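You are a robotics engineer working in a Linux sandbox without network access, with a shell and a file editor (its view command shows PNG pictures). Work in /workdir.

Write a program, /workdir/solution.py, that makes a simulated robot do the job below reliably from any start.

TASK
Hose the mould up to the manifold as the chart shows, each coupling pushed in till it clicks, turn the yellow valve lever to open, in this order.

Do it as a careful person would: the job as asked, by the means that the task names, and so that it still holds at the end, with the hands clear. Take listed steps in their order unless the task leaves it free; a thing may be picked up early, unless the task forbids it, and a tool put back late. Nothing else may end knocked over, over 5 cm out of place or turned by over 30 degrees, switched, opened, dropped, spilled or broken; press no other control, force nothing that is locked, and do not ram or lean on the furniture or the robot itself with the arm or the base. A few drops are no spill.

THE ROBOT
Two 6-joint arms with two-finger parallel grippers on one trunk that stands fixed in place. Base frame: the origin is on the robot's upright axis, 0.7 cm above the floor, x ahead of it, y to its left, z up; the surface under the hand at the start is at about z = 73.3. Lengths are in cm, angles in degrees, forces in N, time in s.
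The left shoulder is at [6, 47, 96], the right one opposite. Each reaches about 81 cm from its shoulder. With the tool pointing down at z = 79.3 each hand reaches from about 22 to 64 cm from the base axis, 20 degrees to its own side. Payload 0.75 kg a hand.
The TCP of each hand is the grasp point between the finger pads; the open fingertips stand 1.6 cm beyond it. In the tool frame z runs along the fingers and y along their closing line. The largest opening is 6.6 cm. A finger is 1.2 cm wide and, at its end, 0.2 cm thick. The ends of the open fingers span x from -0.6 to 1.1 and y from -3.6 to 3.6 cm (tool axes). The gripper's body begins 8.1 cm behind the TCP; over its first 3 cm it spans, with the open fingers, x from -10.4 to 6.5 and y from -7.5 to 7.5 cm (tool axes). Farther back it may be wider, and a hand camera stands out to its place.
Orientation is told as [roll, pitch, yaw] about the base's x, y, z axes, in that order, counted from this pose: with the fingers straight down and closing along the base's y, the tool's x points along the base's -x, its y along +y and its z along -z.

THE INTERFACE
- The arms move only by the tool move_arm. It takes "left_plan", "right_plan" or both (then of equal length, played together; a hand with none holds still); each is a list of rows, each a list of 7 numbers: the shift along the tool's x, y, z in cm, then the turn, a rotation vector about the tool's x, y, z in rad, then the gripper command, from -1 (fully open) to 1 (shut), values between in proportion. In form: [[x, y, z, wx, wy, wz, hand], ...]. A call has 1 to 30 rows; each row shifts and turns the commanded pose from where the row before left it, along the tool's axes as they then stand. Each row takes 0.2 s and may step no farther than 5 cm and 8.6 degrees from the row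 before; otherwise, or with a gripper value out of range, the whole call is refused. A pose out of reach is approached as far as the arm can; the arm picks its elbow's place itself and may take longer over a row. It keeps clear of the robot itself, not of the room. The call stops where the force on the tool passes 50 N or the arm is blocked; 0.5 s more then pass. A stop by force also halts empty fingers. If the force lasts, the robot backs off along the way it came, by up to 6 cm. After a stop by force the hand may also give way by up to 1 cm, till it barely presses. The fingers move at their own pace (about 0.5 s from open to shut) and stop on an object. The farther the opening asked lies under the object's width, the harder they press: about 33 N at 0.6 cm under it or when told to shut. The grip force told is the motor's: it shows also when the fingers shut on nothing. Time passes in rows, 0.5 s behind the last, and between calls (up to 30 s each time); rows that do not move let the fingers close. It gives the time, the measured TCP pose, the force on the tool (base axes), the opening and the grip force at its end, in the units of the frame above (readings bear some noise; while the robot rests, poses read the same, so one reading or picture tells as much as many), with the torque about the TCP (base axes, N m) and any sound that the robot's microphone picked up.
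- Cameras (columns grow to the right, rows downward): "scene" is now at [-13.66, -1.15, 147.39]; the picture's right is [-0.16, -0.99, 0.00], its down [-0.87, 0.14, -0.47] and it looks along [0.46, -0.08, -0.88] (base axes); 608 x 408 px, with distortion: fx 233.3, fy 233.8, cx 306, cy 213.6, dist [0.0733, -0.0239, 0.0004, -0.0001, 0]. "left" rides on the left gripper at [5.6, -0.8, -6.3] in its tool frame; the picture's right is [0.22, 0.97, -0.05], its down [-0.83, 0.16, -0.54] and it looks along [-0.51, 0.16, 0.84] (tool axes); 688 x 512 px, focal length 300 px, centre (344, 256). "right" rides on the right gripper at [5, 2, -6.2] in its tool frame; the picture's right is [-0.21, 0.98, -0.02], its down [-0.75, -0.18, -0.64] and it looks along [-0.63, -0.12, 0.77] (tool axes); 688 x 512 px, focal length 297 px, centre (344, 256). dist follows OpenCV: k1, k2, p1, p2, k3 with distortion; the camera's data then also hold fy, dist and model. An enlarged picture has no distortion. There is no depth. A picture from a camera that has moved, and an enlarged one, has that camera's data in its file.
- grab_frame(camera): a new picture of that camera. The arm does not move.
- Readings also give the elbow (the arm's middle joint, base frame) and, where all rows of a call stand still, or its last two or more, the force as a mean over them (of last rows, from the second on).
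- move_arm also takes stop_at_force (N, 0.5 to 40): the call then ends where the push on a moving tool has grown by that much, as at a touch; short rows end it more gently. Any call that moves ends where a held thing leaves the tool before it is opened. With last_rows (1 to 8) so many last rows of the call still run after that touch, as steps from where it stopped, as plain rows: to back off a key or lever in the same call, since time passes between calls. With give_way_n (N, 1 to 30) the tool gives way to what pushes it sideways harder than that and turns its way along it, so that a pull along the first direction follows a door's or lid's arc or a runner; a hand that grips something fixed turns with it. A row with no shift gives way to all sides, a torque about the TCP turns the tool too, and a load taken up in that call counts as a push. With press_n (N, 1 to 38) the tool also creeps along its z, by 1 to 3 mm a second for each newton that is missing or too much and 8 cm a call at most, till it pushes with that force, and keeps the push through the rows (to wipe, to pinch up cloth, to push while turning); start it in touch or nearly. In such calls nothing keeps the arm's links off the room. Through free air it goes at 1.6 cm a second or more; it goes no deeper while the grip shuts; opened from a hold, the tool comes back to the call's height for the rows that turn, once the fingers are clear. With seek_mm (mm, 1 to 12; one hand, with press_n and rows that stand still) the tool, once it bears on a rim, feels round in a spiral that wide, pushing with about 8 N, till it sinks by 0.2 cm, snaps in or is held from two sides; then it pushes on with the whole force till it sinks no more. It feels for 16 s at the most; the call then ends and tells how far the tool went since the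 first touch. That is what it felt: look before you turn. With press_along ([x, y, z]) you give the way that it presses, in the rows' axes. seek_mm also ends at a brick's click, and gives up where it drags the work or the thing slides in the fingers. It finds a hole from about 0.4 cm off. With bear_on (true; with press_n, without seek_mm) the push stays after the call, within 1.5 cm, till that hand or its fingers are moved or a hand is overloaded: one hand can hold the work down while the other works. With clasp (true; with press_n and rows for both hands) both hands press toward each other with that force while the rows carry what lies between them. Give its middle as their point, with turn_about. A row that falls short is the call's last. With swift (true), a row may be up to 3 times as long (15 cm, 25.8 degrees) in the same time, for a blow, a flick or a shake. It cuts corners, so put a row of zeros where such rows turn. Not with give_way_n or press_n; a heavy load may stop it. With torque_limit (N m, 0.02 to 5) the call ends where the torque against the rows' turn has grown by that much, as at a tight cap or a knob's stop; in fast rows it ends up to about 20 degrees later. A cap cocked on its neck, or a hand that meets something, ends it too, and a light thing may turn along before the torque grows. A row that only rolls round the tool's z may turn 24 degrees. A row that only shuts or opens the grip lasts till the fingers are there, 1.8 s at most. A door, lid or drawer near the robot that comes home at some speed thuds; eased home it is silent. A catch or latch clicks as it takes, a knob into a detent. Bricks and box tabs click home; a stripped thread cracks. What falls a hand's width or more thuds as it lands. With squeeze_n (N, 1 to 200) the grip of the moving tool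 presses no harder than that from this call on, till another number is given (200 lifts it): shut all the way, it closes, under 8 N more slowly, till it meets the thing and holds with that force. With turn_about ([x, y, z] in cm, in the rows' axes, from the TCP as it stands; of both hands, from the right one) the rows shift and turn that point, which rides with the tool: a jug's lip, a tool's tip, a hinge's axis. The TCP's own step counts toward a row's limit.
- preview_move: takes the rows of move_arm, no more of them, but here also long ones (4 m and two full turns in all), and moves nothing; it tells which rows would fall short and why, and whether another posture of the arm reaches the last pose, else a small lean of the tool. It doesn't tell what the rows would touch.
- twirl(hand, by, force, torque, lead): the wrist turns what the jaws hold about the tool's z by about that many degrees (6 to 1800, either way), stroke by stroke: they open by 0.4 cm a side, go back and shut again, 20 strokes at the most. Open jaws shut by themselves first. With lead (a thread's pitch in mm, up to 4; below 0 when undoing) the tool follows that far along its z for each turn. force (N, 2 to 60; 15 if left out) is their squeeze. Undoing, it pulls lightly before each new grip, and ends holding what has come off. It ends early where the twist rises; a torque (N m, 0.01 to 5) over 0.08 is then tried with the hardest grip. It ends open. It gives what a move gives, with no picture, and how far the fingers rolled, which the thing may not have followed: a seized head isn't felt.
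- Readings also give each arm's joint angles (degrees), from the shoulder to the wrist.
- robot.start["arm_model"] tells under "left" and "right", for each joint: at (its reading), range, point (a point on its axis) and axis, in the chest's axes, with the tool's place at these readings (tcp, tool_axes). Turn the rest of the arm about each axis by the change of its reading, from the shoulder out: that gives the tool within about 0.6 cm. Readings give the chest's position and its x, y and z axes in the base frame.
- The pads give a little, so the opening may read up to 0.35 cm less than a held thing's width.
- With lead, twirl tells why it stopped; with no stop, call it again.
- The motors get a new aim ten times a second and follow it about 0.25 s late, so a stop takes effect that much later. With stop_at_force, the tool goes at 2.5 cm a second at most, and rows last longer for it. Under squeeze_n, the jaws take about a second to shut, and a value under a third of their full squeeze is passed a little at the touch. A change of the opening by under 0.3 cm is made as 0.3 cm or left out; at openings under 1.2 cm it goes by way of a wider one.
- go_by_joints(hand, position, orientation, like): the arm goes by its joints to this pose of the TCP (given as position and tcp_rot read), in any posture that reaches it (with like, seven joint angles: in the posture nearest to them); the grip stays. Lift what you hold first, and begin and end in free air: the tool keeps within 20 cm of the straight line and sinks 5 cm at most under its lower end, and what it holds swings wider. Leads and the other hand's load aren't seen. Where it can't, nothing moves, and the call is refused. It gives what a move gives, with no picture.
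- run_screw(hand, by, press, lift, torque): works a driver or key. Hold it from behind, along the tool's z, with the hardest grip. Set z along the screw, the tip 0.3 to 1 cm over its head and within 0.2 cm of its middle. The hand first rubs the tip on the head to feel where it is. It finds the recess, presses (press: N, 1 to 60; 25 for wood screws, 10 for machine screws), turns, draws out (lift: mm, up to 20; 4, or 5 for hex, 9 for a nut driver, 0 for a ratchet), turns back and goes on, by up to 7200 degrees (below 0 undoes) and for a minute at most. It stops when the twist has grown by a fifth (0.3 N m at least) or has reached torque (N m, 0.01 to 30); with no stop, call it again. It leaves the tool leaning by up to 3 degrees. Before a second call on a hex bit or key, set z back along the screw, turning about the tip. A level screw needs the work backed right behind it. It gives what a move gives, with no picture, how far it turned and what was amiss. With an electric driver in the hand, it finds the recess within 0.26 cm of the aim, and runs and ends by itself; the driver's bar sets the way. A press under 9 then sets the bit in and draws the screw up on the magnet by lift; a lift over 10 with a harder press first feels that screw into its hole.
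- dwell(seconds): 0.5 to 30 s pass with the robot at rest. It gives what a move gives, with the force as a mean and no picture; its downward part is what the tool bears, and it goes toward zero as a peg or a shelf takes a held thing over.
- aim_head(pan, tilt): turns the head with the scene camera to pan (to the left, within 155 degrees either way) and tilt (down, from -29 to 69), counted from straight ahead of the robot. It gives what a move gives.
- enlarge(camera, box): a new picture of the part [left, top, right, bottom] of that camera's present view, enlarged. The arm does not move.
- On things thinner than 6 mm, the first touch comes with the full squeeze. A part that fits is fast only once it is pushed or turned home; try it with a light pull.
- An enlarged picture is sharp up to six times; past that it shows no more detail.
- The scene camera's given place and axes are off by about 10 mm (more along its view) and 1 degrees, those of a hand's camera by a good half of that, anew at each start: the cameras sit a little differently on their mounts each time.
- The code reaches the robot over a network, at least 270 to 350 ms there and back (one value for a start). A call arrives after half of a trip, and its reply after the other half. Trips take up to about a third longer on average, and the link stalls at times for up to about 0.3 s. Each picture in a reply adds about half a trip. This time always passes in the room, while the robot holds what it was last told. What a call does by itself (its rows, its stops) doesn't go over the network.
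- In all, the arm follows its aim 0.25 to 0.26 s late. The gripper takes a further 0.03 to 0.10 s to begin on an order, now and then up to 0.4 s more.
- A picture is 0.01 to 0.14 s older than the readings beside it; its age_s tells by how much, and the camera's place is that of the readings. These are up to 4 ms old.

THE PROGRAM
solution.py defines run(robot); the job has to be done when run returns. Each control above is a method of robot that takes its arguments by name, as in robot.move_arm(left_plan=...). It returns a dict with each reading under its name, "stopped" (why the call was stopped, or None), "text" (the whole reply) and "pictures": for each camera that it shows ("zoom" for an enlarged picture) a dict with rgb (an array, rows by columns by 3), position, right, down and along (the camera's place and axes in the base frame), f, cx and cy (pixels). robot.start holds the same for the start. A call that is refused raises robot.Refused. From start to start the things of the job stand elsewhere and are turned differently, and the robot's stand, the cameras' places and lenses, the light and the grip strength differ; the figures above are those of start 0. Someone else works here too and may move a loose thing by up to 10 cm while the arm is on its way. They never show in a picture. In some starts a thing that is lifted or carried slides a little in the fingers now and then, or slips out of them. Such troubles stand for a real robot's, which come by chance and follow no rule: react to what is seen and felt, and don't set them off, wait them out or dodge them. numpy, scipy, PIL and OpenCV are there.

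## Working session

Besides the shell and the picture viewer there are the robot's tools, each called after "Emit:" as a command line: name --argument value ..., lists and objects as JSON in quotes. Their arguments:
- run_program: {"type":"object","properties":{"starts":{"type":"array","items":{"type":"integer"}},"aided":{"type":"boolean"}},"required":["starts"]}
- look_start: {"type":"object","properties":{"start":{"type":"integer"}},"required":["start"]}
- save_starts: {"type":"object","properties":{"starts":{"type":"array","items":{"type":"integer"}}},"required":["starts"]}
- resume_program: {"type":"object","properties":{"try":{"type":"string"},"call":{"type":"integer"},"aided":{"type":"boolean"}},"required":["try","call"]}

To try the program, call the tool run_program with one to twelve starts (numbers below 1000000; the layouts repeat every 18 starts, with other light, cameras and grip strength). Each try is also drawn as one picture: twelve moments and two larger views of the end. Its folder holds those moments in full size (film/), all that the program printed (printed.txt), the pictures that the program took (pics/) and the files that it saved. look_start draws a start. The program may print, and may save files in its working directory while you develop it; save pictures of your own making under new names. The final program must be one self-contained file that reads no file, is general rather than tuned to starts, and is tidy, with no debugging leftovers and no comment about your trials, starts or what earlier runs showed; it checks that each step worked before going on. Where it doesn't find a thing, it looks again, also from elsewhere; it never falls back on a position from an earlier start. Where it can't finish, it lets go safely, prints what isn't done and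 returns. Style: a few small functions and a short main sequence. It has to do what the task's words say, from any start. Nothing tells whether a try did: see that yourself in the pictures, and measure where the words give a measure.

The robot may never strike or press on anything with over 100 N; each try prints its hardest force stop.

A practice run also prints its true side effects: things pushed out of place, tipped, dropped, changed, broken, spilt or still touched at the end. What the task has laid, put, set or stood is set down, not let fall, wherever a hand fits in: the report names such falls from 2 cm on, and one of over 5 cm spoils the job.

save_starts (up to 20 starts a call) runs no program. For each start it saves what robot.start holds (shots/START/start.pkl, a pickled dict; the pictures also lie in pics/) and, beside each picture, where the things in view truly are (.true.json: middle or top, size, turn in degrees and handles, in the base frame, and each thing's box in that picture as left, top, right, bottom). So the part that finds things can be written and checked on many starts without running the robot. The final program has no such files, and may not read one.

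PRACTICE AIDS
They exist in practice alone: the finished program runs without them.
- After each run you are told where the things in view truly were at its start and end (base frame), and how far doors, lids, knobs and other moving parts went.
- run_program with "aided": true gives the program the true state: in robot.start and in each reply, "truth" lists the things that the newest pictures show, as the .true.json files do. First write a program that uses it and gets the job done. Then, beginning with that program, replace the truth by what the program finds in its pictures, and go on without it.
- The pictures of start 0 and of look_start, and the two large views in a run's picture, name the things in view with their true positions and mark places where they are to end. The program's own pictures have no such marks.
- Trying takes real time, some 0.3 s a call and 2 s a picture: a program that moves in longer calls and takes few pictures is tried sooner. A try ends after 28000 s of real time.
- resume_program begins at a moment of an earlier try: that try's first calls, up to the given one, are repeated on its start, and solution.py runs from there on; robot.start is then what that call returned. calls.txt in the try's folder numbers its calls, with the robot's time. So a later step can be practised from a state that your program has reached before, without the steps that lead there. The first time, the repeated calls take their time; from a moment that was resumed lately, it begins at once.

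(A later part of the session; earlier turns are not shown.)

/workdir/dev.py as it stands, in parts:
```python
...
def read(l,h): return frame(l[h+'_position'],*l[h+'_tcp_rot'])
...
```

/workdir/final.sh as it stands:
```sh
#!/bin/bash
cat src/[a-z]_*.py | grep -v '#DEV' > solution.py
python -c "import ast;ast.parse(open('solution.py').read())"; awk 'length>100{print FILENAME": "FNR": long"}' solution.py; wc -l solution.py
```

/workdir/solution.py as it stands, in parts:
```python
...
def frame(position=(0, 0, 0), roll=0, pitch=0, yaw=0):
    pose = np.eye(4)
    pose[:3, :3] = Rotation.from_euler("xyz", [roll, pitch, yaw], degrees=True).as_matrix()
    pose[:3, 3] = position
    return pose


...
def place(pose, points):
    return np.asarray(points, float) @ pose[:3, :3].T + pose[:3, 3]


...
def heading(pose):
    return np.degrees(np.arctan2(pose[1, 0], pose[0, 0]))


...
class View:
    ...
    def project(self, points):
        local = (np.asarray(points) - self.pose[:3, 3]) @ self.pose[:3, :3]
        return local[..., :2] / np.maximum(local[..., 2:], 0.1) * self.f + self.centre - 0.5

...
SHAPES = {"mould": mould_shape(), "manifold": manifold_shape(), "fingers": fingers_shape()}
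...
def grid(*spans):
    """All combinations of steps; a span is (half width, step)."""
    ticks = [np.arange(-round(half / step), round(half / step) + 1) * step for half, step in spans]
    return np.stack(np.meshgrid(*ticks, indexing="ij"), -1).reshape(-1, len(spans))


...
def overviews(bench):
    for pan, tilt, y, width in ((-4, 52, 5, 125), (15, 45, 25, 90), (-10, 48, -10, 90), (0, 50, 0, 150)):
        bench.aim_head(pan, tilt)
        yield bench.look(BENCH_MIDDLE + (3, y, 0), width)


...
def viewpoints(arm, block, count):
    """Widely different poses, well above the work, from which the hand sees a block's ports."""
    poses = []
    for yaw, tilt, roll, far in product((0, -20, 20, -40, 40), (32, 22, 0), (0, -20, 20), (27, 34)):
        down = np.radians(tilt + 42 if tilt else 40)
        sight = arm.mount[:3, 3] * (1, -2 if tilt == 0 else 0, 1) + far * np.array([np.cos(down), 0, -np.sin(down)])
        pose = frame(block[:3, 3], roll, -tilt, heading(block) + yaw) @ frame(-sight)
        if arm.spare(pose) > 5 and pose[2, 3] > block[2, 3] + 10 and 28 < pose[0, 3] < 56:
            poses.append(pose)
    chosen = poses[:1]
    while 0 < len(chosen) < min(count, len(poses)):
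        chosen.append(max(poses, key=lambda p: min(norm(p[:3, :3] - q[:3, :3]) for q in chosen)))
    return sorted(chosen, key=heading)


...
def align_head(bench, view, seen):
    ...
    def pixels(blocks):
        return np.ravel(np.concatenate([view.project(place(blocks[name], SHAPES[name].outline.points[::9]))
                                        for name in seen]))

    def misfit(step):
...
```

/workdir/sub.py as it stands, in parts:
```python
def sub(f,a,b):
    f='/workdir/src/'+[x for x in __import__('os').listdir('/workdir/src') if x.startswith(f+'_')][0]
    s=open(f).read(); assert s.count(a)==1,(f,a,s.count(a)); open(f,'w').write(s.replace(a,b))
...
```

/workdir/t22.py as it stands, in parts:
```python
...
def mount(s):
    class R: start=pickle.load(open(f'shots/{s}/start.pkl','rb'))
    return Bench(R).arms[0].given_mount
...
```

```bash
cd /workdir && cat src/g_plan*
```

```text
# ---------------------------------------------------------------- room and reach

# How far the hand may lean back over the hose, and how well it then sees both tip and port.
TILTS = {-2: 0.55, 4: 0.7, 10: 0.85, 16: 1, 22: 0.85, 28: 0.3}
GRIPS = {tilt: frame((-0.4, 0, -0.85), pitch=tilt) for tilt in TILTS}  # a coupling in the hand
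STRADDLE = 3.3  # the opening that passes over a sleeve

Way = namedtuple("Way", "comfort arm grip")


def clearances(bench, points):
    """How far these points are from the blocks and the plugged couplings."""
    solids = [(bench.blocks[name], *box, 0) for name in SOLIDS for box in SOLIDS[name]]
    solids += [(bench.port(name), (-6, 0, 0), (0, 0, 0), SLEEVE_RADIUS) for name in bench.plugged]
    least = np.inf
    for pose, low, high, rounding in solids:
        local = place(inv(pose), points)
        least = np.minimum(least, norm(local - np.clip(local, low, high), axis=-1) - rounding)
    return least


def comfort(bench, arm, pose):
    """Up to 1 where the hand has room and reach to spare, below 0 where it can't go."""
    points = place(pose, arm.corners(STRADDLE))
    room = min(clearances(bench, points).min(), points[:, 0].min() - BODY)
    return min(arm.spare(pose) / 25, 2.5 * (room - 0.2), 1)


def lane(bench, name):
    """The length and the bend (degrees a cm) of a run-up to that port with room for the hose."""
    def room(choice):
        length, bend = choice
        start = bench.port(name) @ frame(yaw=bend * (length + 0.6)) @ frame((-length - TIP, 0, 0))
        return min(clearances(bench, place(start, [(-2.2, 0, 0), (-4.2, 0, 0)])).min(), 0.6)

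    return max([(3, 0), (1.4, 0), (1.4, 4), (1.4, -4)], key=room)


def at_port(bench, name, roll, grip, depth, aside=0):
    """The hand's pose when the tip is at that depth, in the lane or beside it."""
    skew = lane(bench, name)[1] * (0.6 - depth + 4 * abs(aside))
    return (bench.port(name) @ frame(yaw=skew) @ frame((depth - TIP, 0, 0), roll)
            @ frame((0, aside, 0)) @ inv(grip))


def best_roll(bench, arm, grip, name):
    """The comfort of plugging with this grip, and the sideways lean that gives it."""
    def worst(roll):
        return min(comfort(bench, arm, end @ frame(roll=roll) @ inv(grip))
                   for end in ends) * (1 - abs(roll) / 100)

    ends = [at_port(bench, name, 0, frame(), depth)
            for depth in (-lane(bench, name)[0], TIP - COLLAR)]
    return max((worst(roll), roll) for roll in range(-36, 37, 6))


def plugging_ways(bench, name):
    """The better ways to reach that port, with their comfort as a share of the best."""
    ways = [Way(best_roll(bench, arm, grip, name)[0] * TILTS[tilt], arm, grip)
            for arm, (tilt, grip) in product(bench.arms, GRIPS.items())]
    best = max(way.comfort for way in ways)
    if best <= 0:
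        raise Failed("no hand can get at it")
    return [way._replace(comfort=way.comfort / best) for way in ways if way.comfort > 0.35 * best]


def span(bench, colour):
    """The length of a taut hose between its ports, round the mould's nearer corner if need be."""
    start, end = (place(inv(bench.blocks["mould"]) @ bench.port(name), EXIT)
                  for name in bench.chart[colour])
    corner = np.array([-0.5, np.copysign(12, start[1]), 0])
    hindered = abs(start[1]) > 12 and np.cross(corner - end, start - end)[2] * start[1] < 0
    return norm(start - corner) + norm(end - corner) if hindered else norm(start - end)


def servable(bench, name):
    """Whether a hand and the hose can get to that port; prints why not."""
    colour = bench.colour(name)
    try:
        plugging_ways(bench, name)
        if name == bench.chart[colour][1] and span(bench, colour) > LONGEST_HOSE:
            raise Failed(f"the {colour} hose is too short for the way the mould stands")
    except Failed as why:
        print(f"Port {name}: {why}.")
        return False
    return True


def plugging_order(bench):
    """The mould's own loop from the right, then the other ports from the left."""
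    def turn(name):
        across = any(PORTS[port][0] == "manifold" for port in bench.chart[bench.colour(name)])
        return list(PORTS).index(name) * (1 if across else -1)

    return sorted(PORTS, key=turn)


def carrying_ways(bench):
    return [Way(1 - abs(tilt - 22) / 40, arm, grip)
            for arm, (tilt, grip) in product(bench.arms, GRIPS.items())]


def best_way(bench, ways, *ends):
    """The best of these ways for a hand that also has to reach a coupling at these poses."""
    def rated(way):
        rest = min(comfort(bench, way.arm, end @ inv(way.grip)) for end in ends)
        return way._replace(comfort=min(way.comfort, 2 * rest))

    return max(map(rated, ways), key=itemgetter(0), default=Way(-1, None, None))


def room_at(bench, colour, places, above=0):
    """How far fingers that come down on these places stay from the blocks and the other hoses."""
    others = np.concatenate([points for other, points in bench.hoses.items() if other != colour])
    others = others[others[:, 2] > bench.top() + above]
    flare = np.interp(others[:, 2] - bench.top(), [1, 4], [0, 2])
    gaps = norm((places[..., None, :] - others) * FLAT, axis=-1) - flare
    return np.minimum(gaps.min(-1, initial=np.inf), clearances(bench, places) - 1)


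def room_later(bench, name, places):
    """The room at these places once the hoses that come before that port's have been hung."""
    order, room = plugging_order(bench), np.inf
    for colour in {bench.colour(port) for port in set(order[:order.index(name)]) - bench.plugged}:
        if colour != bench.colour(name):
            legs = [place(bench.port(port), np.linspace(0, (-16, 0, 0), 10))
                    for port in bench.chart[colour]]
            room = min(room, np.min(distance(places * FLAT, np.linspace(*legs, 10) * FLAT)) - 1.5)
    return room


def free_spot(bench, name, end):
    """The way to carry that end to a free spot from where a hand gets on to its port; the spot."""
    def merit(spot):
        body = place(spot, [(-3, 0, 0), (0, 0, 0), (2, 0, 0)])
        return (6 * min(*room_at(bench, colour, body), room_later(bench, name, body), 4)
                - norm(body[1] - place(port, (-16, 0, 0))) - 0.7 * norm(body[1] - end[:3, 3]))

    colour, port, onward = bench.colour(name), bench.port(name), plugging_ways(bench, name)
    places = (45, 0, bench.top() + SLEEVE_RADIUS) + grid((18, 1.5), (45, 1.5), (0, 1))
    for anchor in bench.anchors(colour):
        places = places[norm(places - anchor, axis=1) < max(norm(place(port, EXIT) - anchor), 24)]
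    spots = [frame(point, yaw=np.clip(heading(pointing(point, point - end[:3, 3])), -most, most))
             for point in places for most in (20, 50)]
    for least, spot in product((0.3, 0.05), sorted(spots, key=merit, reverse=True)[:700]):
        if best_way(bench, onward, spot).comfort > least:
            way = best_way(bench, carrying_ways(bench), end, spot)
            if way.comfort > 0.05:
                return way, spot
    raise Failed("no hand can bring the coupling to a free spot")


def best_tug(bench, colour, end):
    """The way to draw the end at that place into the open, and the hose's poses in that pull."""
    own, tugs = bench.hoses[colour], []
    pulls = np.concatenate([circle(0, far, "", axes=(0, 1), count=18).points for far in (6, 9, 12)])
    for i in np.flatnonzero((own[:, 2] < bench.top() + 2) & (distance(own, end) > 4))[::2]:
        near = own[distance(own, own[i]) < 2]
        axis = np.linalg.svd(near - near.mean(0))[2][0] * FLAT
        point = np.r_[own[i, :2], bench.top() + 0.7]
        goals, leash = point + pulls, norm(end - point)
        trails, drawn = unit(end - goals), distance(goals, end) - leash
        merits = (8 * min(room_at(bench, colour, point), 3) - leash * (1 + leash / 20)
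                  + 4 * room_at(bench, colour, np.linspace(point[None], goals, 5)).min(0).clip(0, 3)
                  + 6 * np.minimum(room_at(bench, colour, goals + leash * trails), 5)
                  + 30 * np.minimum(trails[:, 0], 0.7) + drawn - 1.3 * norm(pulls, axis=1))
        draws = drawn > 3
        for anchor in bench.anchors(colour):
            draws &= distance(goals, anchor) < max(norm(point - anchor) + 1, 0.85 * SPACING * i - 3)
        tugs += [(merit, pointing(point, way), pointing(goal, way))
                 for merit, goal in zip(merits[draws], goals[draws]) for way in (axis, -axis)]
    for _, *poses in sorted(tugs, key=itemgetter(0), reverse=True):
        way = best_way(bench, carrying_ways(bench), *poses)
        if way.comfort > 0.2:
            return way, *poses
    raise Failed(f"no hand can get at the {colour} hose")


def route(bench, arm, colour, goal):
    """Poses that lead a held coupling round the blocks, and round or else over hanging hoses."""
    def lifted(pose, height):
        return raised(pose, bench.top() + height - pose[2, 3])

    def room(poses):
        points = np.concatenate([place(pose, body) for pose in poses])
        return clearances(bench, points).min() if min(map(arm.spare, poses)) > -4 else -1

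    def cost(poses):
        places = np.array([pose[:3, 3] for pose in poses])
        low = places[0, 2] < bench.top() + PORT_HEIGHT
        gaps = distance(np.linspace(places[::2], places[1:2], 12) * FLAT, loops * FLAT)
        crossing = gaps.min() < min(5, 0.9 * gaps[0].min())
        for anchor in bench.anchors(colour):
            first, middle, last = distance(places, anchor)
            crossing += 3.0 * (middle > max(first, 24 if low else last) + 1)
        return (norm(places[1] - midway[:3, 3]) * (1 if low else 3)
                + crossing * (200 if low else 40))

    start, body = arm.pose(), np.r_[arm.corners(2), [(2.6, 0, -2), (-3, 0, -1), (0, 0, -1.8)]]
    loops = np.reshape([point for other, points in bench.hoses.items() for point in points
                        if len(bench.anchors(other)) == 2], (-1, 3))
    midway = lifted(arm.path(start, goal, 2)[1], 9.3)
    routes = [(lifted(start, z), lifted(frame(aside) @ midway, z), lifted(goal, max(z, 9.3)))
              for z in (3.5, 9.3, 11.5, 14.5) for aside in grid((18, 3), (18, 3), (0, 1))]
    for first, via, last in sorted(routes, key=cost):
        needed = np.clip(0.8 * room([first, last]), 0.8, 2.5)
        if room([via]) > needed < room(arm.path(first, via, 8) + arm.path(via, last, 8)):
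            note('route', first[:3, 3], via[:3, 3], last[:3, 3], cost((first, via, last)))  #DEV
            return first, via, last
    raise Failed("there is no way round the blocks")
```

```bash
cd /workdir && cat src/h_work* src/z_main*
```

```text
# ---------------------------------------------------------------- finding the couplings

def head_views(bench):
    middle = np.mean([place(bench.port(name), (-10, 0, -PORT_HEIGHT)) for name in PORTS], axis=0)
    for point, width in (middle, 66), ((45, -32, middle[2]), 62), ((45, 28, middle[2]), 62), (middle, 40):
        yield bench.look(point, width)


def hand_views(bench):
    for x, y in product((32, 44), (-10, 10, -30, 30)):
        arm = bench.arms[y < 0]
        arm.jaws = OPEN
        with suppress(Stopped):
            arm.move(frame((x, y, bench.top() + 22), pitch=20), rest=2)
        view = arm.look()
        arm.go_home()
        yield view


def loose_ends(bench, colour, views):
    """The couplings of that hose that are not plugged in."""
    ports = [name for name in bench.chart[colour] if name in bench.plugged]
    known = [place(bench.port(name), (-COLLAR, 0, 0)) for name in ports]
    ends = []
    for view in views:
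        for end in find_couplings(view, colour, bench.top() + SLEEVE_RADIUS, 1):
            ray = unit(end[:3, 3] - view.pose[:3, 3])
            if all(norm(np.cross(ray, point - end[:3, 3])) > 1.7 for point in known):
                known.append(end[:3, 3])
                ends.append(end)
        if len(known) >= 2:
            break
    note('ends', colour, *ends, *truths(colour))  #DEV
    return ends[:2 - len(ports)]


def inspect(bench):
    """See where the blocks stand and what is in their ports. Gives the unlatched couplings."""
    unlatched = {}
    for block, pose in bench.blocks.items():
        view = bench.look(place(pose, (-1, 0, 0)), 30)
        seen, hits = fit(view, pose, SHAPES[block].outline, 0.6, (0.5, 0.5, 0.2, 0.1, 0.1, 1))
        note('block', block, inv(pose) @ seen, hits.mean())  #DEV
        if hits.mean() < 0.17:
            moved = find_block_anywhere(bench, bench.look(pose[:3, 3], 70), block)
            bench.blocks[block] = pose if moved is None else raised(moved, (pose - moved)[2, 3])
            continue
        for name in (name for name in PORTS if PORTS[name][0] == block):
            port = seen @ inv(pose) @ bench.port(name)
            view.hide(place(port, (0.5, 0, 0) + grid((0.8, 0.8), (0.7, 0.7), (0.6, 0.6))))
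            guesses = [port @ frame((-COLLAR - out, 0, 0)) for out in (0, 0.6)]
            score, end = fit_coupling(view, bench.colour(name), guesses, 0.3,
                                      (1, 0.2, 0.03, 0.1, 1, 3))
            note('in', name, score, inv(port) @ end @ frame((TIP, 0, 0)))  #DEV
            if score < 0.34 or (inv(port) @ end)[0, 3] < -COLLAR - 0.6:
                if name in bench.plugged: note('LOST', name)  #DEV
                bench.plugged.discard(name)
            if score >= 0.38 and name not in bench.plugged:
                unlatched[name] = bench.port(name) @ inv(port) @ end
    return unlatched


def trace_hoses(bench):
    """Points along each hose, which sinks from the ports that hold it toward the bench."""
    def hanging(pixels, free):
        height = np.interp(free, [2, 18], [PORT_HEIGHT, 2.5 * len(anchors) - 2])
        return view.on_level(pixels, bench.top() + height[:, None])

    view = bench.look((40, bench.blocks["manifold"][1, 3] - 13, bench.top()), 100)
    for name, boxes in SOLIDS.items():
        for low, high in boxes:
            corners = list(product(*zip(np.subtract(low, 0.7), np.add(high, 0.7))))
            view.hide(place(bench.blocks[name], corners))
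    wide = int(2.5 * view.scale(BENCH_MIDDLE))
    for colour in bench.chart:
        mask = (look_map(view, colour, 0.8) > 0.55) & (view.hidden == 0)
        mask &= ~ndimage.binary_opening(mask, np.ones((wide, wide)))
        pixels, anchors = np.argwhere(mask)[:, ::-1], bench.anchors(colour)
        points = view.on_level(pixels, bench.top() + 0.5)
        for _ in range(2 * len(anchors)):
            points = hanging(pixels, distance(points, anchors))
        points = middle_line(points, [*anchors, (30, 0, bench.top())][0])
        if len(anchors) == 1:
            along = SPACING * np.arange(len(points)) - 3
            points = hanging(view.project(points), np.maximum(along, distance(points, anchors)))
        note('hose', colour, len(points))  #DEV
        if len(anchors) == 2:
            points = np.linspace(points, points[::-1], 8)[:4].reshape(-1, 3)
        bench.hoses[colour] = points


def find_end_below(arm, colour, end):
    view = arm.look()
    found = (pose for lift in (0, 1.8, 3.6)
             for pose in find_couplings(view, colour, end[2, 3] + lift, 4)
             if norm(pose[:3, 3] - end[:3, 3]) < 5 and pose[:3, 0] @ end[:3, 0] > 0.7)
    around = (end @ frame(shift) for shift in sorted(grid((0.7, 0.7), (0.6, 0.6), (0, 1)), key=norm))
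    return refit(view, colour, chain(around, found), 0.5)


def refit(view, colour, guesses, reach, slack=(1.5, 1.5, 1.5, 0.1, 10, 10)):
    score, pose = fit_coupling(view, colour, guesses, reach, slack)
    note('refit', score)  #DEV
    if score < 0.3:
        raise Failed(f"the {colour} coupling is not where it was seen")
    return pose


# ---------------------------------------------------------------- picking up and laying down

def withdraw(bench, arm):
    """Let go, draw the fingers off and take the hand away; open wider where they stick."""
    joints = arm.angles()
    for width in (4, 5, OPEN, OPEN):
        joints[1] -= SLACK[1]
        with suppress(Stopped):
            if arm.jaws < width:
                arm.grip(width)
        with suppress(Stopped):
            clear = arm.pose_at(joints) @ frame((0, 0, 3))
            arm.move(arm.pose_at(joints), clear, step=0.8, rest=0)
            arm.move(raised(clear, max(0, bench.top() + 22 - clear[2, 3])), step=2, rest=0)
            return arm.go_home()
    raise Failed(f"the {arm.side} hand is caught")


def clear_hands(bench):
    for arm in bench.arms:
        if arm.aim is not arm.home:
            withdraw(bench, arm)


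def hover(bench, arm, pose, width):
    arm.jaws, arm.lead = width, np.zeros(6)
    arm.move(raised(pose, max(0, bench.top() + 20 - pose[2, 3])), pose, rest=2)


def pick(bench, arm, colour, end, grip):
    """Take a coupling by its sleeve, looking again at each stage of the way down."""
    def above(height, along=0):
        lift = max(0, bench.top() + SLEEVE_RADIUS - 0.2 - end[2, 3])
        level = raised(pointing(end[:3, 3], end[:3, 0]), lift)
        return level @ frame((along, 0, 0)) @ inv(grip) @ frame((0, 0, height))

    hover(bench, arm, above(9, -1.5), 5)
    end = find_end_below(arm, colour, end)
    for height in (5.5, 2.8):
        note('pick', end)  #DEV
        arm.ease(above(height), learn=1)
        end = refit(arm.look(), colour, [end], 0.7)
    arm.grip(STRADDLE)
    for attempt in range(5):
        miss = arm.ease(above(0), learn=0.5)
        note('down', end, miss, arm['wrist_force'])  #DEV
        if np.all(abs(miss[:3]) < np.add((0.4, 0.5, 0.4), 0.07 * attempt)):
            arm.grip(0)
            break
        arm.ease(above(1.5))
        if attempt > 1 and miss[2] > 1:
            break
    note('opening', arm['opening'])  #DEV
    if not 1.4 < arm["opening"] < 1.9:
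        raise Failed(f"the {colour} coupling was not gripped")


def carry(bench, arm, colour, goal):
    arm.move(*route(bench, arm, colour, goal), goal, step=2, rest=2)
    if arm["opening"] < 1.4:
        raise Failed("the coupling slipped out of the fingers")


def lay_down(bench, arm, colour, spot, grip):
    goal = raised(spot, max(0, bench.top() + SLEEVE_RADIUS - spot[2, 3])) @ inv(grip)
    carry(bench, arm, colour, raised(goal, 4))
    arm.lead = np.zeros(6)
    arm.ease(raised(goal, 2), learn=1)
    arm.ease(raised(goal, 0.7))
    note('laid', inv(goal) @ arm.pose(), arm['wrist_force'])  #DEV


# ---------------------------------------------------------------- plugging in

def sight(bench, arm, name, grip, reach):
    """Measure the held coupling and its port in one picture. Gives the grip."""
    block = PORTS[name][0]
    held = arm.pose() @ frame(grip[:3, 3] * (1, 0, 1), pitch=np.degrees(-np.arcsin(grip[2, 0])))
    view = arm.look(place(held, (1.5, 0, 0)), 12)
    guesses = (held @ frame((x, 0, z), pitch=pitch)
               for pitch, z, x in product((0, -12, 12), (0, -0.4, 0.4), (0, -0.6, 0.6)))
    held = refit(view, bench.colour(name), guesses, reach, (1.5, 0.1, 1.5, 0.1, 10, 1))
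    pose, hits = fit(view, bench.blocks[block], SHAPES[block].outline, reach,
                     (reach, reach, reach, 0.3, 0.3, 0.3))
    note('sight', inv(arm.pose()) @ held, pose, hits.sum())  #DEV
    if hits.sum() >= 20:
        bench.blocks[block] = pose
    elif reach > 0.5 and hits.sum() < 10:
        raise Failed(f"port {name} is not where it was seen")
    return inv(arm.pose()) @ held


def tip_in(bench, arm, name, grip):
    """The place of the held coupling's tip in its port's frame."""
    return place(inv(bench.port(name)) @ arm.pose() @ grip, (TIP, 0, 0))


def run_up(bench, arm, name, roll, grip, depth, learn=0.0):
    """Run the tip to that depth, from so far back that all joints slide on the way."""
    start, mouth, goal = (at_port(bench, name, roll, grip, x)
                          for x in (-lane(bench, name)[0], 0, depth))
    slack = SLACK * np.sign(arm.joints(mouth) - arm.joints(start))
    arm.move(arm.pose_at(arm.joints(start @ twist(arm.lead)) - slack), step=1.2, rest=0)
    arm.ease(start, goal, learn=learn)
    note('run', depth, inv(bench.port(name)) @ arm.pose() @ grip @ frame((TIP, 0, 0)), arm['wrist_force'])  #DEV


def run_in(bench, arm, name, roll, grip):
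    """Run the tip into the bore and nudge it on. Tells whether it went in.

    The arm is stiff only outward from its shoulder: across that, a deep run slides off.
    """
    port = bench.port(name)
    outward = unit((port[:3, 3] - arm.shoulder) * FLAT) @ port[:3, 0]
    arm.sounds.clear()
    run_up(bench, arm, name, roll, grip, np.clip(1.8 * outward ** 2, 0.2, 0.9))
    if norm(tip_in(bench, arm, name, grip)[1:]) < 0.25:
        arm.press(arm.pose(), port[:3, 3], 5 * port[:3, 0])
    depth, *aside = tip_in(bench, arm, name, grip)
    note('nudge', depth, *aside)  #DEV
    return depth > 0.33 + 0.4 * norm(aside)


def enter(bench, arm, name, grip):
    """Rehearse the run-up till it is true, then run the tip into the bore. Gives the grip."""
    roll = best_roll(bench, arm, grip, name)[1]
    carry(bench, arm, bench.colour(name),
          at_port(bench, name, roll, grip, -lane(bench, name)[0], 0.5 * arm.mount[1, 3]))
    grip = sight(bench, arm, name, grip, 0.6)
    arm.lead = np.zeros(6)
    for attempt in range(14):
        if comfort(bench, arm, at_port(bench, name, roll, grip, 0)) < -0.2:
            raise Failed("the coupling has slid in the fingers")
        run_up(bench, arm, name, roll, grip, -0.6 if attempt else -1, max(1 / (1 + attempt), 0.4))
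        grip = sight(bench, arm, name, grip, 0.25)
        if attempt and norm(tip_in(bench, arm, name, grip)[1:]) < 0.22:
            if run_in(bench, arm, name, roll, grip):
                return grip
    raise Failed(f"the coupling does not go into port {name}")


def push_home(bench, arm, name, grip):
    """Push along the bore, ever harder and then with a wiggle, till it clicks; ease off."""
    port = bench.port(name)
    start, entered = inv(port) @ arm.pose(), tip_in(bench, arm, name, grip)[0]
    for force, wiggle in zip(range(8, 73, 4), [0] * 6 + [1.5, -1.5] * 6):
        advance = frame((tip_in(bench, arm, name, grip)[0] - entered, 0, 0), wiggle)
        with suppress(Stopped):
            arm.press(port @ advance @ start, port[:3, 3], force * port[:3, 0])
        note('push', force, inv(port) @ arm.pose() @ grip @ frame((TIP, 0, 0)), arm['wrist_force'])  #DEV
        tip = tip_in(bench, arm, name, grip)
        astray = norm(tip - (1.1, 0, 0)) > 1 or (force >= 20 and tip[0] < min(0.68, entered + 0.3))
        if "snap" in arm.sounds or astray or arm.reply["stopped"] or norm(arm["wrist_force"]) > 45:
            break
    with suppress(Stopped):
        arm.move(arm.pose(), step=1)
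    if "snap" not in arm.sounds:
        raise Failed(f"the coupling did not click in port {name}")
    bench.plugged.add(name)


def plug(bench, name, end):
    """Bring a loose end to its port; lay it back where that fails."""
    _, arm, grip = best_way(bench, plugging_ways(bench, name), end)
    pick(bench, arm, bench.colour(name), end, grip)
    try:
        grip = enter(bench, arm, name, grip)
        push_home(bench, arm, name, grip)
    except Failed:
        back = max(0, tip_in(bench, arm, name, grip)[0] + 1.4)
        with suppress(Stopped):
            arm.move(arm.pose() @ grip @ frame((-back, 0, 0)) @ inv(grip), step=0.6)
        if arm["opening"] > 0.5 and tip_in(bench, arm, name, grip)[0] < 0:
            lay_down(bench, arm, bench.colour(name), end, grip)
        raise


def push_again(bench, name, end):
    """Take a new grip on a coupling that sticks in its port unlatched."""
    _, arm, grip = max(plugging_ways(bench, name), key=itemgetter(0))
    grip = grip @ frame(roll=-best_roll(bench, arm, grip, name)[1])
    pick(bench, arm, bench.colour(name), end, grip)
    arm.sounds.clear()
    push_home(bench, arm, name, grip)


def shift(bench, name, end):
    """Move the end that is meant for that port to a better spot on the bench."""
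    (_, arm, grip), spot = free_spot(bench, name, end)
    note('SHIFT', bench.colour(name), name, arm.side, grip, end, spot)  #DEV
    pick(bench, arm, bench.colour(name), end, grip)
    lay_down(bench, arm, bench.colour(name), spot, grip)


def tug(bench, name, end):
    """Draw an end that the fingers can't get at into the open, by its hose."""
    (_, arm, grip), hold, goal = best_tug(bench, bench.colour(name), end[:3, 3])
    note('SHIFT', bench.colour(name), 'TUG', arm.side, grip, end, hold, goal)  #DEV
    hover(bench, arm, hold @ inv(grip) @ frame((0, 0, 9)), 4)
    arm.ease(hold @ inv(grip) @ frame((0, 0, 4)), learn=1)
    arm.ease(hold @ inv(grip))
    arm.grip(0)
    note('opening', arm['opening'])  #DEV
    for pose in raised(hold, 1.5), raised(goal, 1.2):
        arm.ease(pose @ inv(grip))


def bystander(bench, name):
    """The port of a half-plugged hose whose free end is about to be covered, else this port."""
    return next((other for other in PORTS
                 if other not in bench.plugged and bench.anchors(bench.colour(other))
                 and room_later(bench, other, bench.hoses[bench.colour(other)][-1]) < 1), name)


def next_step(bench, name, past):
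    """The step that leads on toward that port after these past ones, with its port and end."""
    def drawbacks(end):
        return (best_way(bench, carrying_ways(bench), end).comfort < 0.05,
                room_at(bench, colour, end[:3, 3], above=1.5) < 1.3 - 0.35 * past.count(tug),
                best_way(bench, ways, end).comfort < 0.05,
                norm(end[:3, 3] - place(bench.port(port), (-12, 0, 0))))

    trace_hoses(bench)
    port = bystander(bench, name) if len(past) < 3 else name
    colour, ways = bench.colour(port), plugging_ways(bench, port)
    ends = (loose_ends(bench, colour, head_views(bench))
            or loose_ends(bench, colour, hand_views(bench) if len(past) % 4 == 2 else []))
    if not ends:
        return tug, port, frame(bench.hoses[colour][-1])
    end = sorted(ends, key=drawbacks)[past.count(Failed) // 3 % len(ends)]
    unreachable, covered, too_far, _ = drawbacks(end)
    way = best_way(bench, ways, end)  #DEV
    note('PLAN', colour, port, way.arm and way.arm.side, way.comfort, way.grip, drawbacks(end))  #DEV
    if unreachable or covered or past[-2:] == [Failed] * 2:
        return tug, port, end
    return shift if too_far or port != name else plug, port, end


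def hose_up(bench, patience=8):
    """Look, take a step toward the first empty port, and so on; come back to a stubborn one."""
    past = {name: [] for name in plugging_order(bench) if servable(bench, name)}
    while True:
        snapshot(bench)  #DEV
        unlatched = inspect(bench)
        waiting = [name for name in past if name not in bench.plugged]
        name = min(waiting, key=lambda name: len(past[name]) // patience, default=None)
        if name is None or len(past[name]) == 2 * patience:
            break
        step, port, end = push_again, name, unlatched.get(name)
        try:
            if end is None:
                step, port, end = next_step(bench, name, past[name])
            step(bench, port, end)
        except Failed as why:
            print(f"Port {port}: {why}.")
            note('FAILED', str(why)[:60])  #DEV
            step = tug if step is tug else Failed
        past[name].append(step)
        clear_hands(bench)
    if len(bench.plugged) < len(PORTS):
        raise Failed("the valve has to stay shut while a port is empty")


# ---------------------------------------------------------------- the valve

PIVOT = frame((2.7, -3.2, 4.7))  # of the lever, on the manifold; open, the lever points along x
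FINGERTIP = np.array([0, 0, -1.4])


def lever_angle(bench):
    """How far the lever is from open."""
    pivot = bench.blocks["manifold"] @ PIVOT
    view = bench.look(pivot[:3, 3], 30)
    spots = [(point, "brass", 1 / 9) for point in (5, 0, 0) + grid((1.5, 1.5), (0.5, 0.5), (0, 1))]
    maps = {"brass": look_map(view, "brass", 0.3 * view.scale(pivot[:3, 3]))}
    score, lever = search(view, spots, maps, pivot[None, :3, 3], heading(pivot) + np.arange(-9, 99))
    note('lever', score, heading(inv(pivot) @ lever))  #DEV
    if score < 0.6:
        raise Failed("the lever was not found")
    return heading(inv(pivot) @ lever)


def push_lever(bench, arm, angle, firm):
    """Lead the shut fingers round behind the lever to its stop, pushing harder where they lag."""
    def behind(angle):
        tip = place(pivot @ frame(yaw=angle), (6.3, 0, -0.9))
        return frame(tip, 0, -42, heading(pointing(tip, tip - arm.shoulder))) @ frame(-FINGERTIP)

    pivot = bench.blocks["manifold"] @ PIVOT
    arm.jaws, arm.lead, force = 0, np.zeros(6), 0
    angle += 18
    arm.move(raised(behind(angle + 25), 10), raised(behind(angle + 25), 1.5), rest=0)
    arm.ease(raised(behind(angle + 10), 1), learn=1)
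    arm.ease(behind(angle), learn=0.5)
    for _ in range(60):
        stride = np.clip(angle / 2 - 3, 2, 5)
        goal, onward = behind(angle - stride), -(pivot @ frame(yaw=angle))[:3, 1]
        arm.press(goal, place(goal, FINGERTIP), force * onward, step=0.2)
        tip = place(inv(pivot) @ arm.pose(), FINGERTIP)
        gain = angle - heading(pointing(tip, tip))
        note('turn', angle - gain, force, norm(tip[:2]), tip[2], arm['wrist_force'])  #DEV
        angle, force = angle - gain, max(force + 0.7 * stride - gain, 0)
        at_stop = angle < 3 or norm(arm["wrist_force"]) > (firm if angle < 10 else 47)
        if at_stop or force > 50 or norm(tip) > 8.5:
            break
    arm.ease(behind(angle + 15))


def open_valve(bench):
    arm = bench.arms[0]
    for attempt in range(8):
        angle = lever_angle(bench)
        if angle < (1.5 if attempt < 2 else 3.5):
            return
        with suppress(Stopped):
            push_lever(bench, arm, angle, 38 if angle > 10 else 43)
        with suppress(Stopped):
            arm.move(arm.pose() @ frame((0, 0, 4)), step=1)
        withdraw(bench, arm)
    raise Failed("the lever does not turn")


# ---------------------------------------------------------------- the job

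def run(robot):
    bench = Bench(robot)
    try:
        survey(bench)
        hose_up(bench)
        open_valve(bench)
    except (Failed, robot.Refused) as why:
        with suppress(Failed, robot.Refused):
            clear_hands(bench)
        undone = [f"port {name}" for name in PORTS if name not in bench.plugged] + ["the valve"]
        print(f"Stopped: {why}. Not done: {', '.join(undone)}.")
```

```bash
cd /workdir && ls; ls runs 2>/dev/null | tail -5; ls shots/6 shots/6/pics; cat shots/6/pics/*scene.true.json | head -120
```

```text
ba0.py
ba1.py
ba2.py
ba3.py
ba3b.py
ba3c.py
ba4.py
base.py
build.sh
cal.py
cl.py
dev.py
devwrap.py
e1.py
e10.py
e2.py
e3.py
e4.py
e5.py
e6.py
e7.py
e8.py
e9.py
final.sh
fl.py
idk.py
jl.py
jl2.py
kin.py
m1.py
m2.py
m3.py
m4.py
m5.py
m6.py
m7.py
m8.py
mont.py
ns.py
pics
plot.py
pv.py
runs
shots
solution.py
src
st.py
start0
su.py
sub.py
sv.py
t1.py
t10.py
t11.py
t12.py
t13.py
t14.py
t15.py
t16.py
t17.py
t18.py
t19.py
t2.py
t20.py
t21.py
t22.py
t23.py
t24.py
t25.py
t26.py
t27.py
t28.py
t29.py
t3.py
t30.py
t31.py
t32.py
t33.py
t34.py
t35.py
t36.py
t37.py
t38.py
t39.py
t4.py
t40.py
t41.py
t42.py
t5.py
t6.py
t7.py
t8.py
t9.py
tab.py
tmp
053_start85
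053_start86
053_start88
053_start89
053_start90
shots/6:
pics
start.pkl

shots/6/pics:
000_left.json
000_left.png
000_left.true.json
000_right.json
000_right.png
000_right.true.json
000_scene.json
000_scene.png
000_scene.true.json
{"time_s": 0.0, "things": [{"name": "black hose", "centre": [29.9, 19.3, 74.6], "corners": [[36.9, 21.4, 74.9], [25.4, 23.6, 74.4], [24.2, 17.6, 74.4], [38.5, 14.7, 74.9]], "top_z": 74.9, "box": [193, 246, 229, 295]}, {"name": "black coupling", "centre": [39.0, 20.2, 74.9], "size": [1.8, 1.8, 5.2], "yaw": -119.0, "tilt": 90, "foot_top_z": [73.9, 75.9], "box": [203, 242, 213, 256]}, {"name": "black coupling", "centre": [40.9, 14.5, 74.9], "size": [1.8, 1.8, 5.2], "yaw": -94.0, "tilt": 90, "foot_top_z": [74.0, 75.8], "box": [223, 233, 229, 247]}, {"name": "red hose", "centre": [27.2, -6.4, 74.5], "corners": [[36.2, -18.2, 74.9], [35.9, 5.8, 74.9], [23.2, 0.1, 74.4], [26.6, -16.7, 74.4]], "top_z": 74.9, "box": [252, 230, 327, 281]}, {"name": "red coupling", "centre": [38.3, 6.3, 74.9], "size": [1.8, 1.8, 5.2], "yaw": -79.0, "tilt": 90, "foot_top_z": [74.0, 75.8], "box": [248, 234, 255, 248]}, {"name": "red coupling", "centre": [38.6, -18.5, 74.9], "size": [1.8, 1.8, 5.2], "yaw": -97.0, "tilt": 90, "foot_top_z": [74.0, 75.8], "box": [317, 219, 323, 231]}, {"name": "blue hose", "centre": [24.8, -28.5, 74.5], "corners": [[34.0, -23.6, 74.9], [20.9, -23.2, 74.4], [19.8, -31.6, 74.4], [30.4, -40.0, 74.9]], "top_z": 74.9, "box": [334, 231, 386, 265]}, {"name": "blue coupling", "centre": [36.1, -24.7, 74.9], "size": [1.8, 1.8, 5.2], "yaw": -118.0, "tilt": 90, "foot_top_z": [74.0, 75.9], "box": [335, 221, 341, 234]}, {"name": "blue coupling", "centre": [32.2, -41.5, 74.9], "size": [1.8, 1.8, 5.2], "yaw": -128.0, "tilt": 90, "foot_top_z": [74.0, 75.8], "box":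 [383, 220, 389, 232]}, {"name": "yellow valve lever", "centre": [51.8, 10.0, 84.0], "handles": [[51.8, 11.0, 84.1]], "moves": "turns", "axis": [0.0, 0.0, -1.0], "pivot": [51.8, 5.6, 83.3], "now": 0.0, "shut_open": [0.0, 90.0], "box": [221, 194, 247, 202]}]}
```

View /workdir/tmp/lay.png

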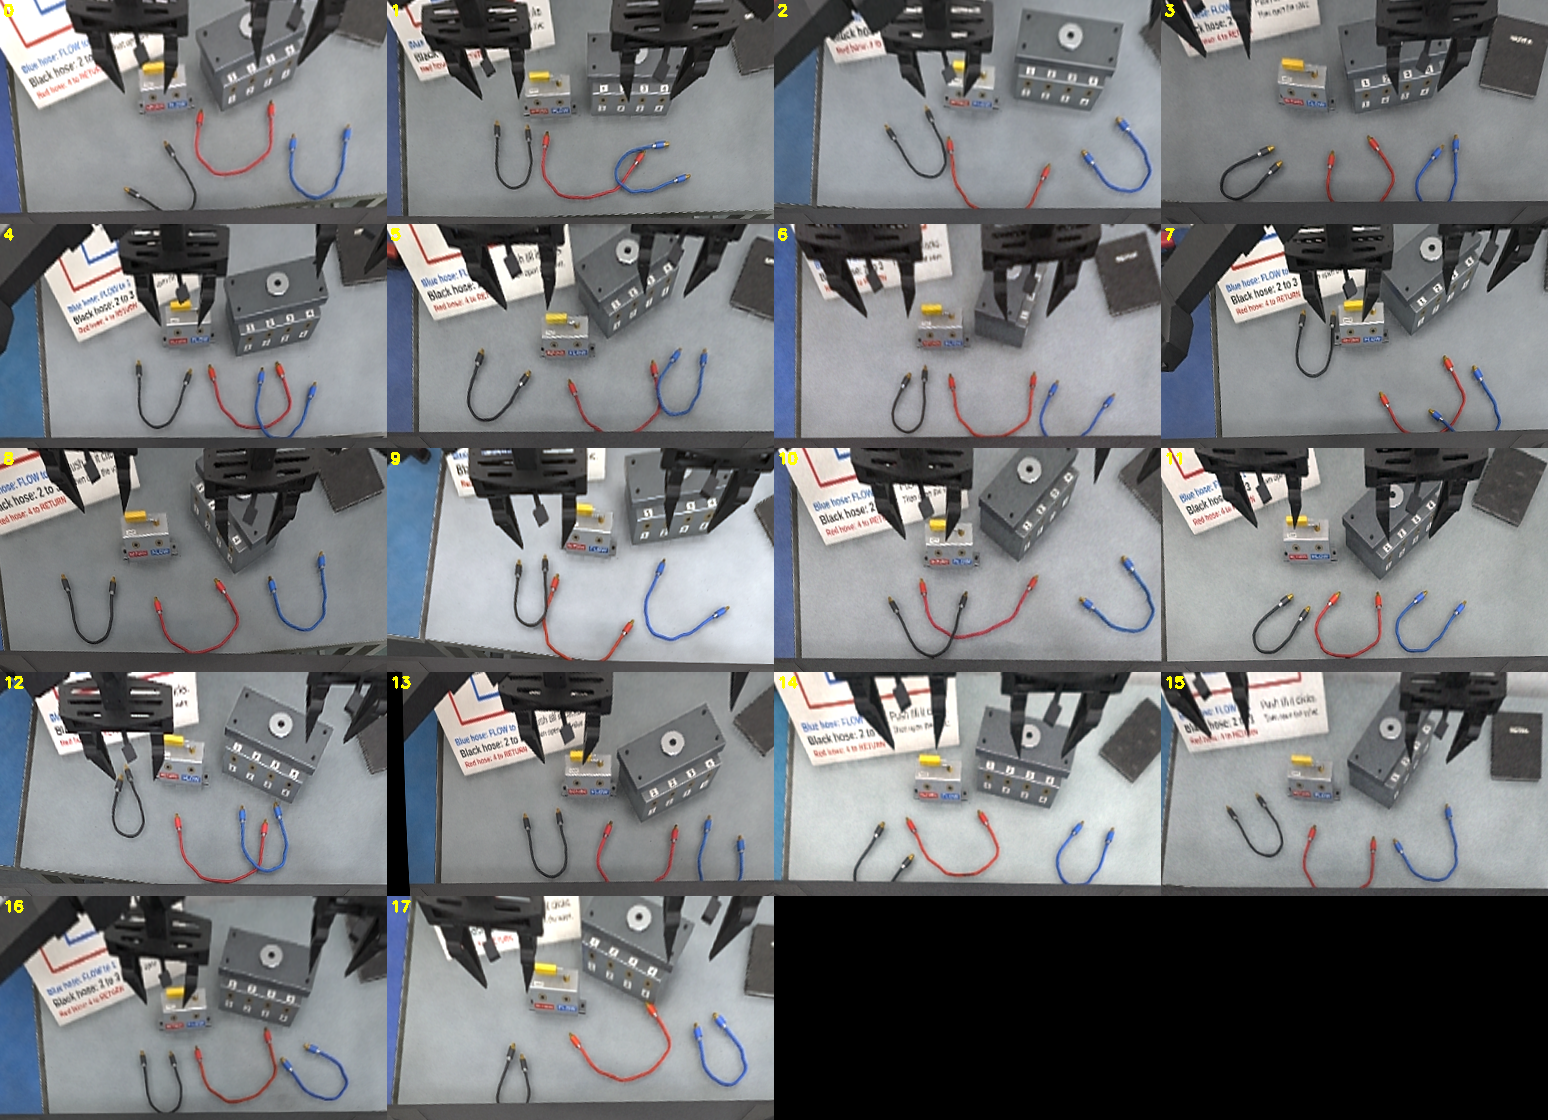

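```bash
cd /workdir && cat sub.py && cat build.sh && cat > tmp/ed.py <<'EOF'
from sub import *
sub('f','''    for pan, tilt, y, width in ((-4, 52, 5, 125), (15, 45, 25, 90), (-10, 48, -10, 90), (0, 50, 0, 150)):
''','''    for pan, tilt, y, width in ((-4, 52, 5, 125), (15, 45, 25, 90), (-10, 48, -10, 90),
                                (0, 50, 0, 150)):
''')
sub('f','''        sight = arm.mount[:3, 3] * (1, -2 if tilt == 0 else 0, 1) + far * np.array([np.cos(down), 0, -np.sin(down)])
        pose = frame(block[:3, 3], roll, -tilt, heading(block) + yaw) @ frame(-sight)
''','''        lens = arm.mount[:3, 3] * (1, 0 if tilt else -2, 1)
        target = lens + far * np.array([np.cos(down), 0, -np.sin(down)])
        pose = frame(block[:3, 3], roll, -tilt, heading(block) + yaw) @ frame(-target)
''')
sub('f','''        return np.ravel(np.concatenate([view.project(place(blocks[name], SHAPES[name].outline.points[::9]))
                                        for name in seen]))
''','''        points = [place(blocks[name], SHAPES[name].outline.points[::9]) for name in seen]
        return view.project(np.concatenate(points)).ravel()
''')
sub('h','''    for point, width in (middle, 66), ((45, -32, middle[2]), 62), ((45, 28, middle[2]), 62), (middle, 40):
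''','''    right, left = (45, -32, middle[2]), (45, 28, middle[2])
    for point, width in (middle, 66), (right, 62), (left, 62), (middle, 40):
''')
sub('h','''    around = (end @ frame(shift) for shift in sorted(grid((0.7, 0.7), (0.6, 0.6), (0, 1)), key=norm))
''','''    around = (end @ frame(step) for step in sorted(grid((0.7, 0.7), (0.6, 0.6), (0, 1)), key=norm))
''')
import glob
fs=sorted(glob.glob('src/[a-z]_*.py'))
for i,f in enumerate(fs):
    t=open(f).read().strip('\n')+'\n'
    open(f,'w').write(('\n\n' if i else '')+t)
EOF
PYTHONPATH=. python tmp/ed.py && ./final.sh && python -m pycodestyle --max-line-length=100 solution.py 2>&1 | head; python -m pyflakes solution.py 2>&1 | head; grep -n -B3 -A1 '^# ------' solution.py | head -90
```

```text
def sub(f,a,b):
    f='/workdir/src/'+[x for x in __import__('os').listdir('/workdir/src') if x.startswith(f+'_')][0]
    s=open(f).read(); assert s.count(a)==1,(f,a,s.count(a)); open(f,'w').write(s.replace(a,b))
def subdef(f,name,new):
    """replace a top-level function"""
    import re
    f='/workdir/src/'+[x for x in __import__('os').listdir('/workdir/src') if x.startswith(f+'_')][0]
    s=open(f).read(); m=re.search(r'^def '+name+r'\(.*?(?=\n\n\n|\n*\Z)',s,re.S|re.M); assert m,name
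    open(f,'w').write(s[:m.start()]+new.strip('\n')+s[m.end():] if new else s[:m.start()]+s[m.end()+3:])
#!/bin/bash
cat src/[a-y]_*.py $1 devwrap.py > solution.py
if [ -n "$2" ]; then echo "_STATE='$(base64 -w0 $2)'" >> solution.py; fi
python -c "import ast;ast.parse(open('solution.py').read())"
1466 solution.py
python3.13: No module named pycodestyle
python3.13: No module named pyflakes
28-    """A move ended early."""
29-
30-
31:# ---------------------------------------------------------------- geometry
32-
--
87-    return frame(position, 0, -np.degrees(np.arcsin(z)), np.degrees(np.arctan2(y, x)))
88-
89-
90:# ---------------------------------------------------------------- pictures
91-
--
238-    return pose, hits[view.sample(view.project(place(pose, edges.points)), view.hidden) == 0]
239-
240-
241:# ---------------------------------------------------------------- shapes of the things
242-
--
355-    return join(seen)
356-
357-
358:# ---------------------------------------------------------------- finding things
359-
--
512-            if all(norm(pose[:3, 3] - other[:3, 3]) > 1.5 for other in found[:i])]
513-
514-
515:# ---------------------------------------------------------------- the arms
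516-
--
685-    return View(robot.enlarge(camera=name, box=box)["pictures"]["zoom"])
686-
687-
688:# ---------------------------------------------------------------- the bench
689-
--
832-    align_head(bench, view, solve_offsets(bench, sightings))
833-
834-
835:# ---------------------------------------------------------------- room and reach
836-
--
1043-    raise Failed("there is no way round the blocks")
1044-
1045-
1046:# ---------------------------------------------------------------- finding the couplings
1047-
--
1146-    return pose
1147-
1148-
1149:# ---------------------------------------------------------------- picking up and laying down
1150-
--
1214-    arm.ease(raised(goal, 0.7))
1215-
1216-
1217:# ---------------------------------------------------------------- plugging in
1218-
--
1394-        raise Failed("the valve has to stay shut while a port is empty")
1395-
1396-
1397:# ---------------------------------------------------------------- the valve
1398-
--
1451-    raise Failed("the lever does not turn")
1452-
1453-
1454:# ---------------------------------------------------------------- the job
1455-
```

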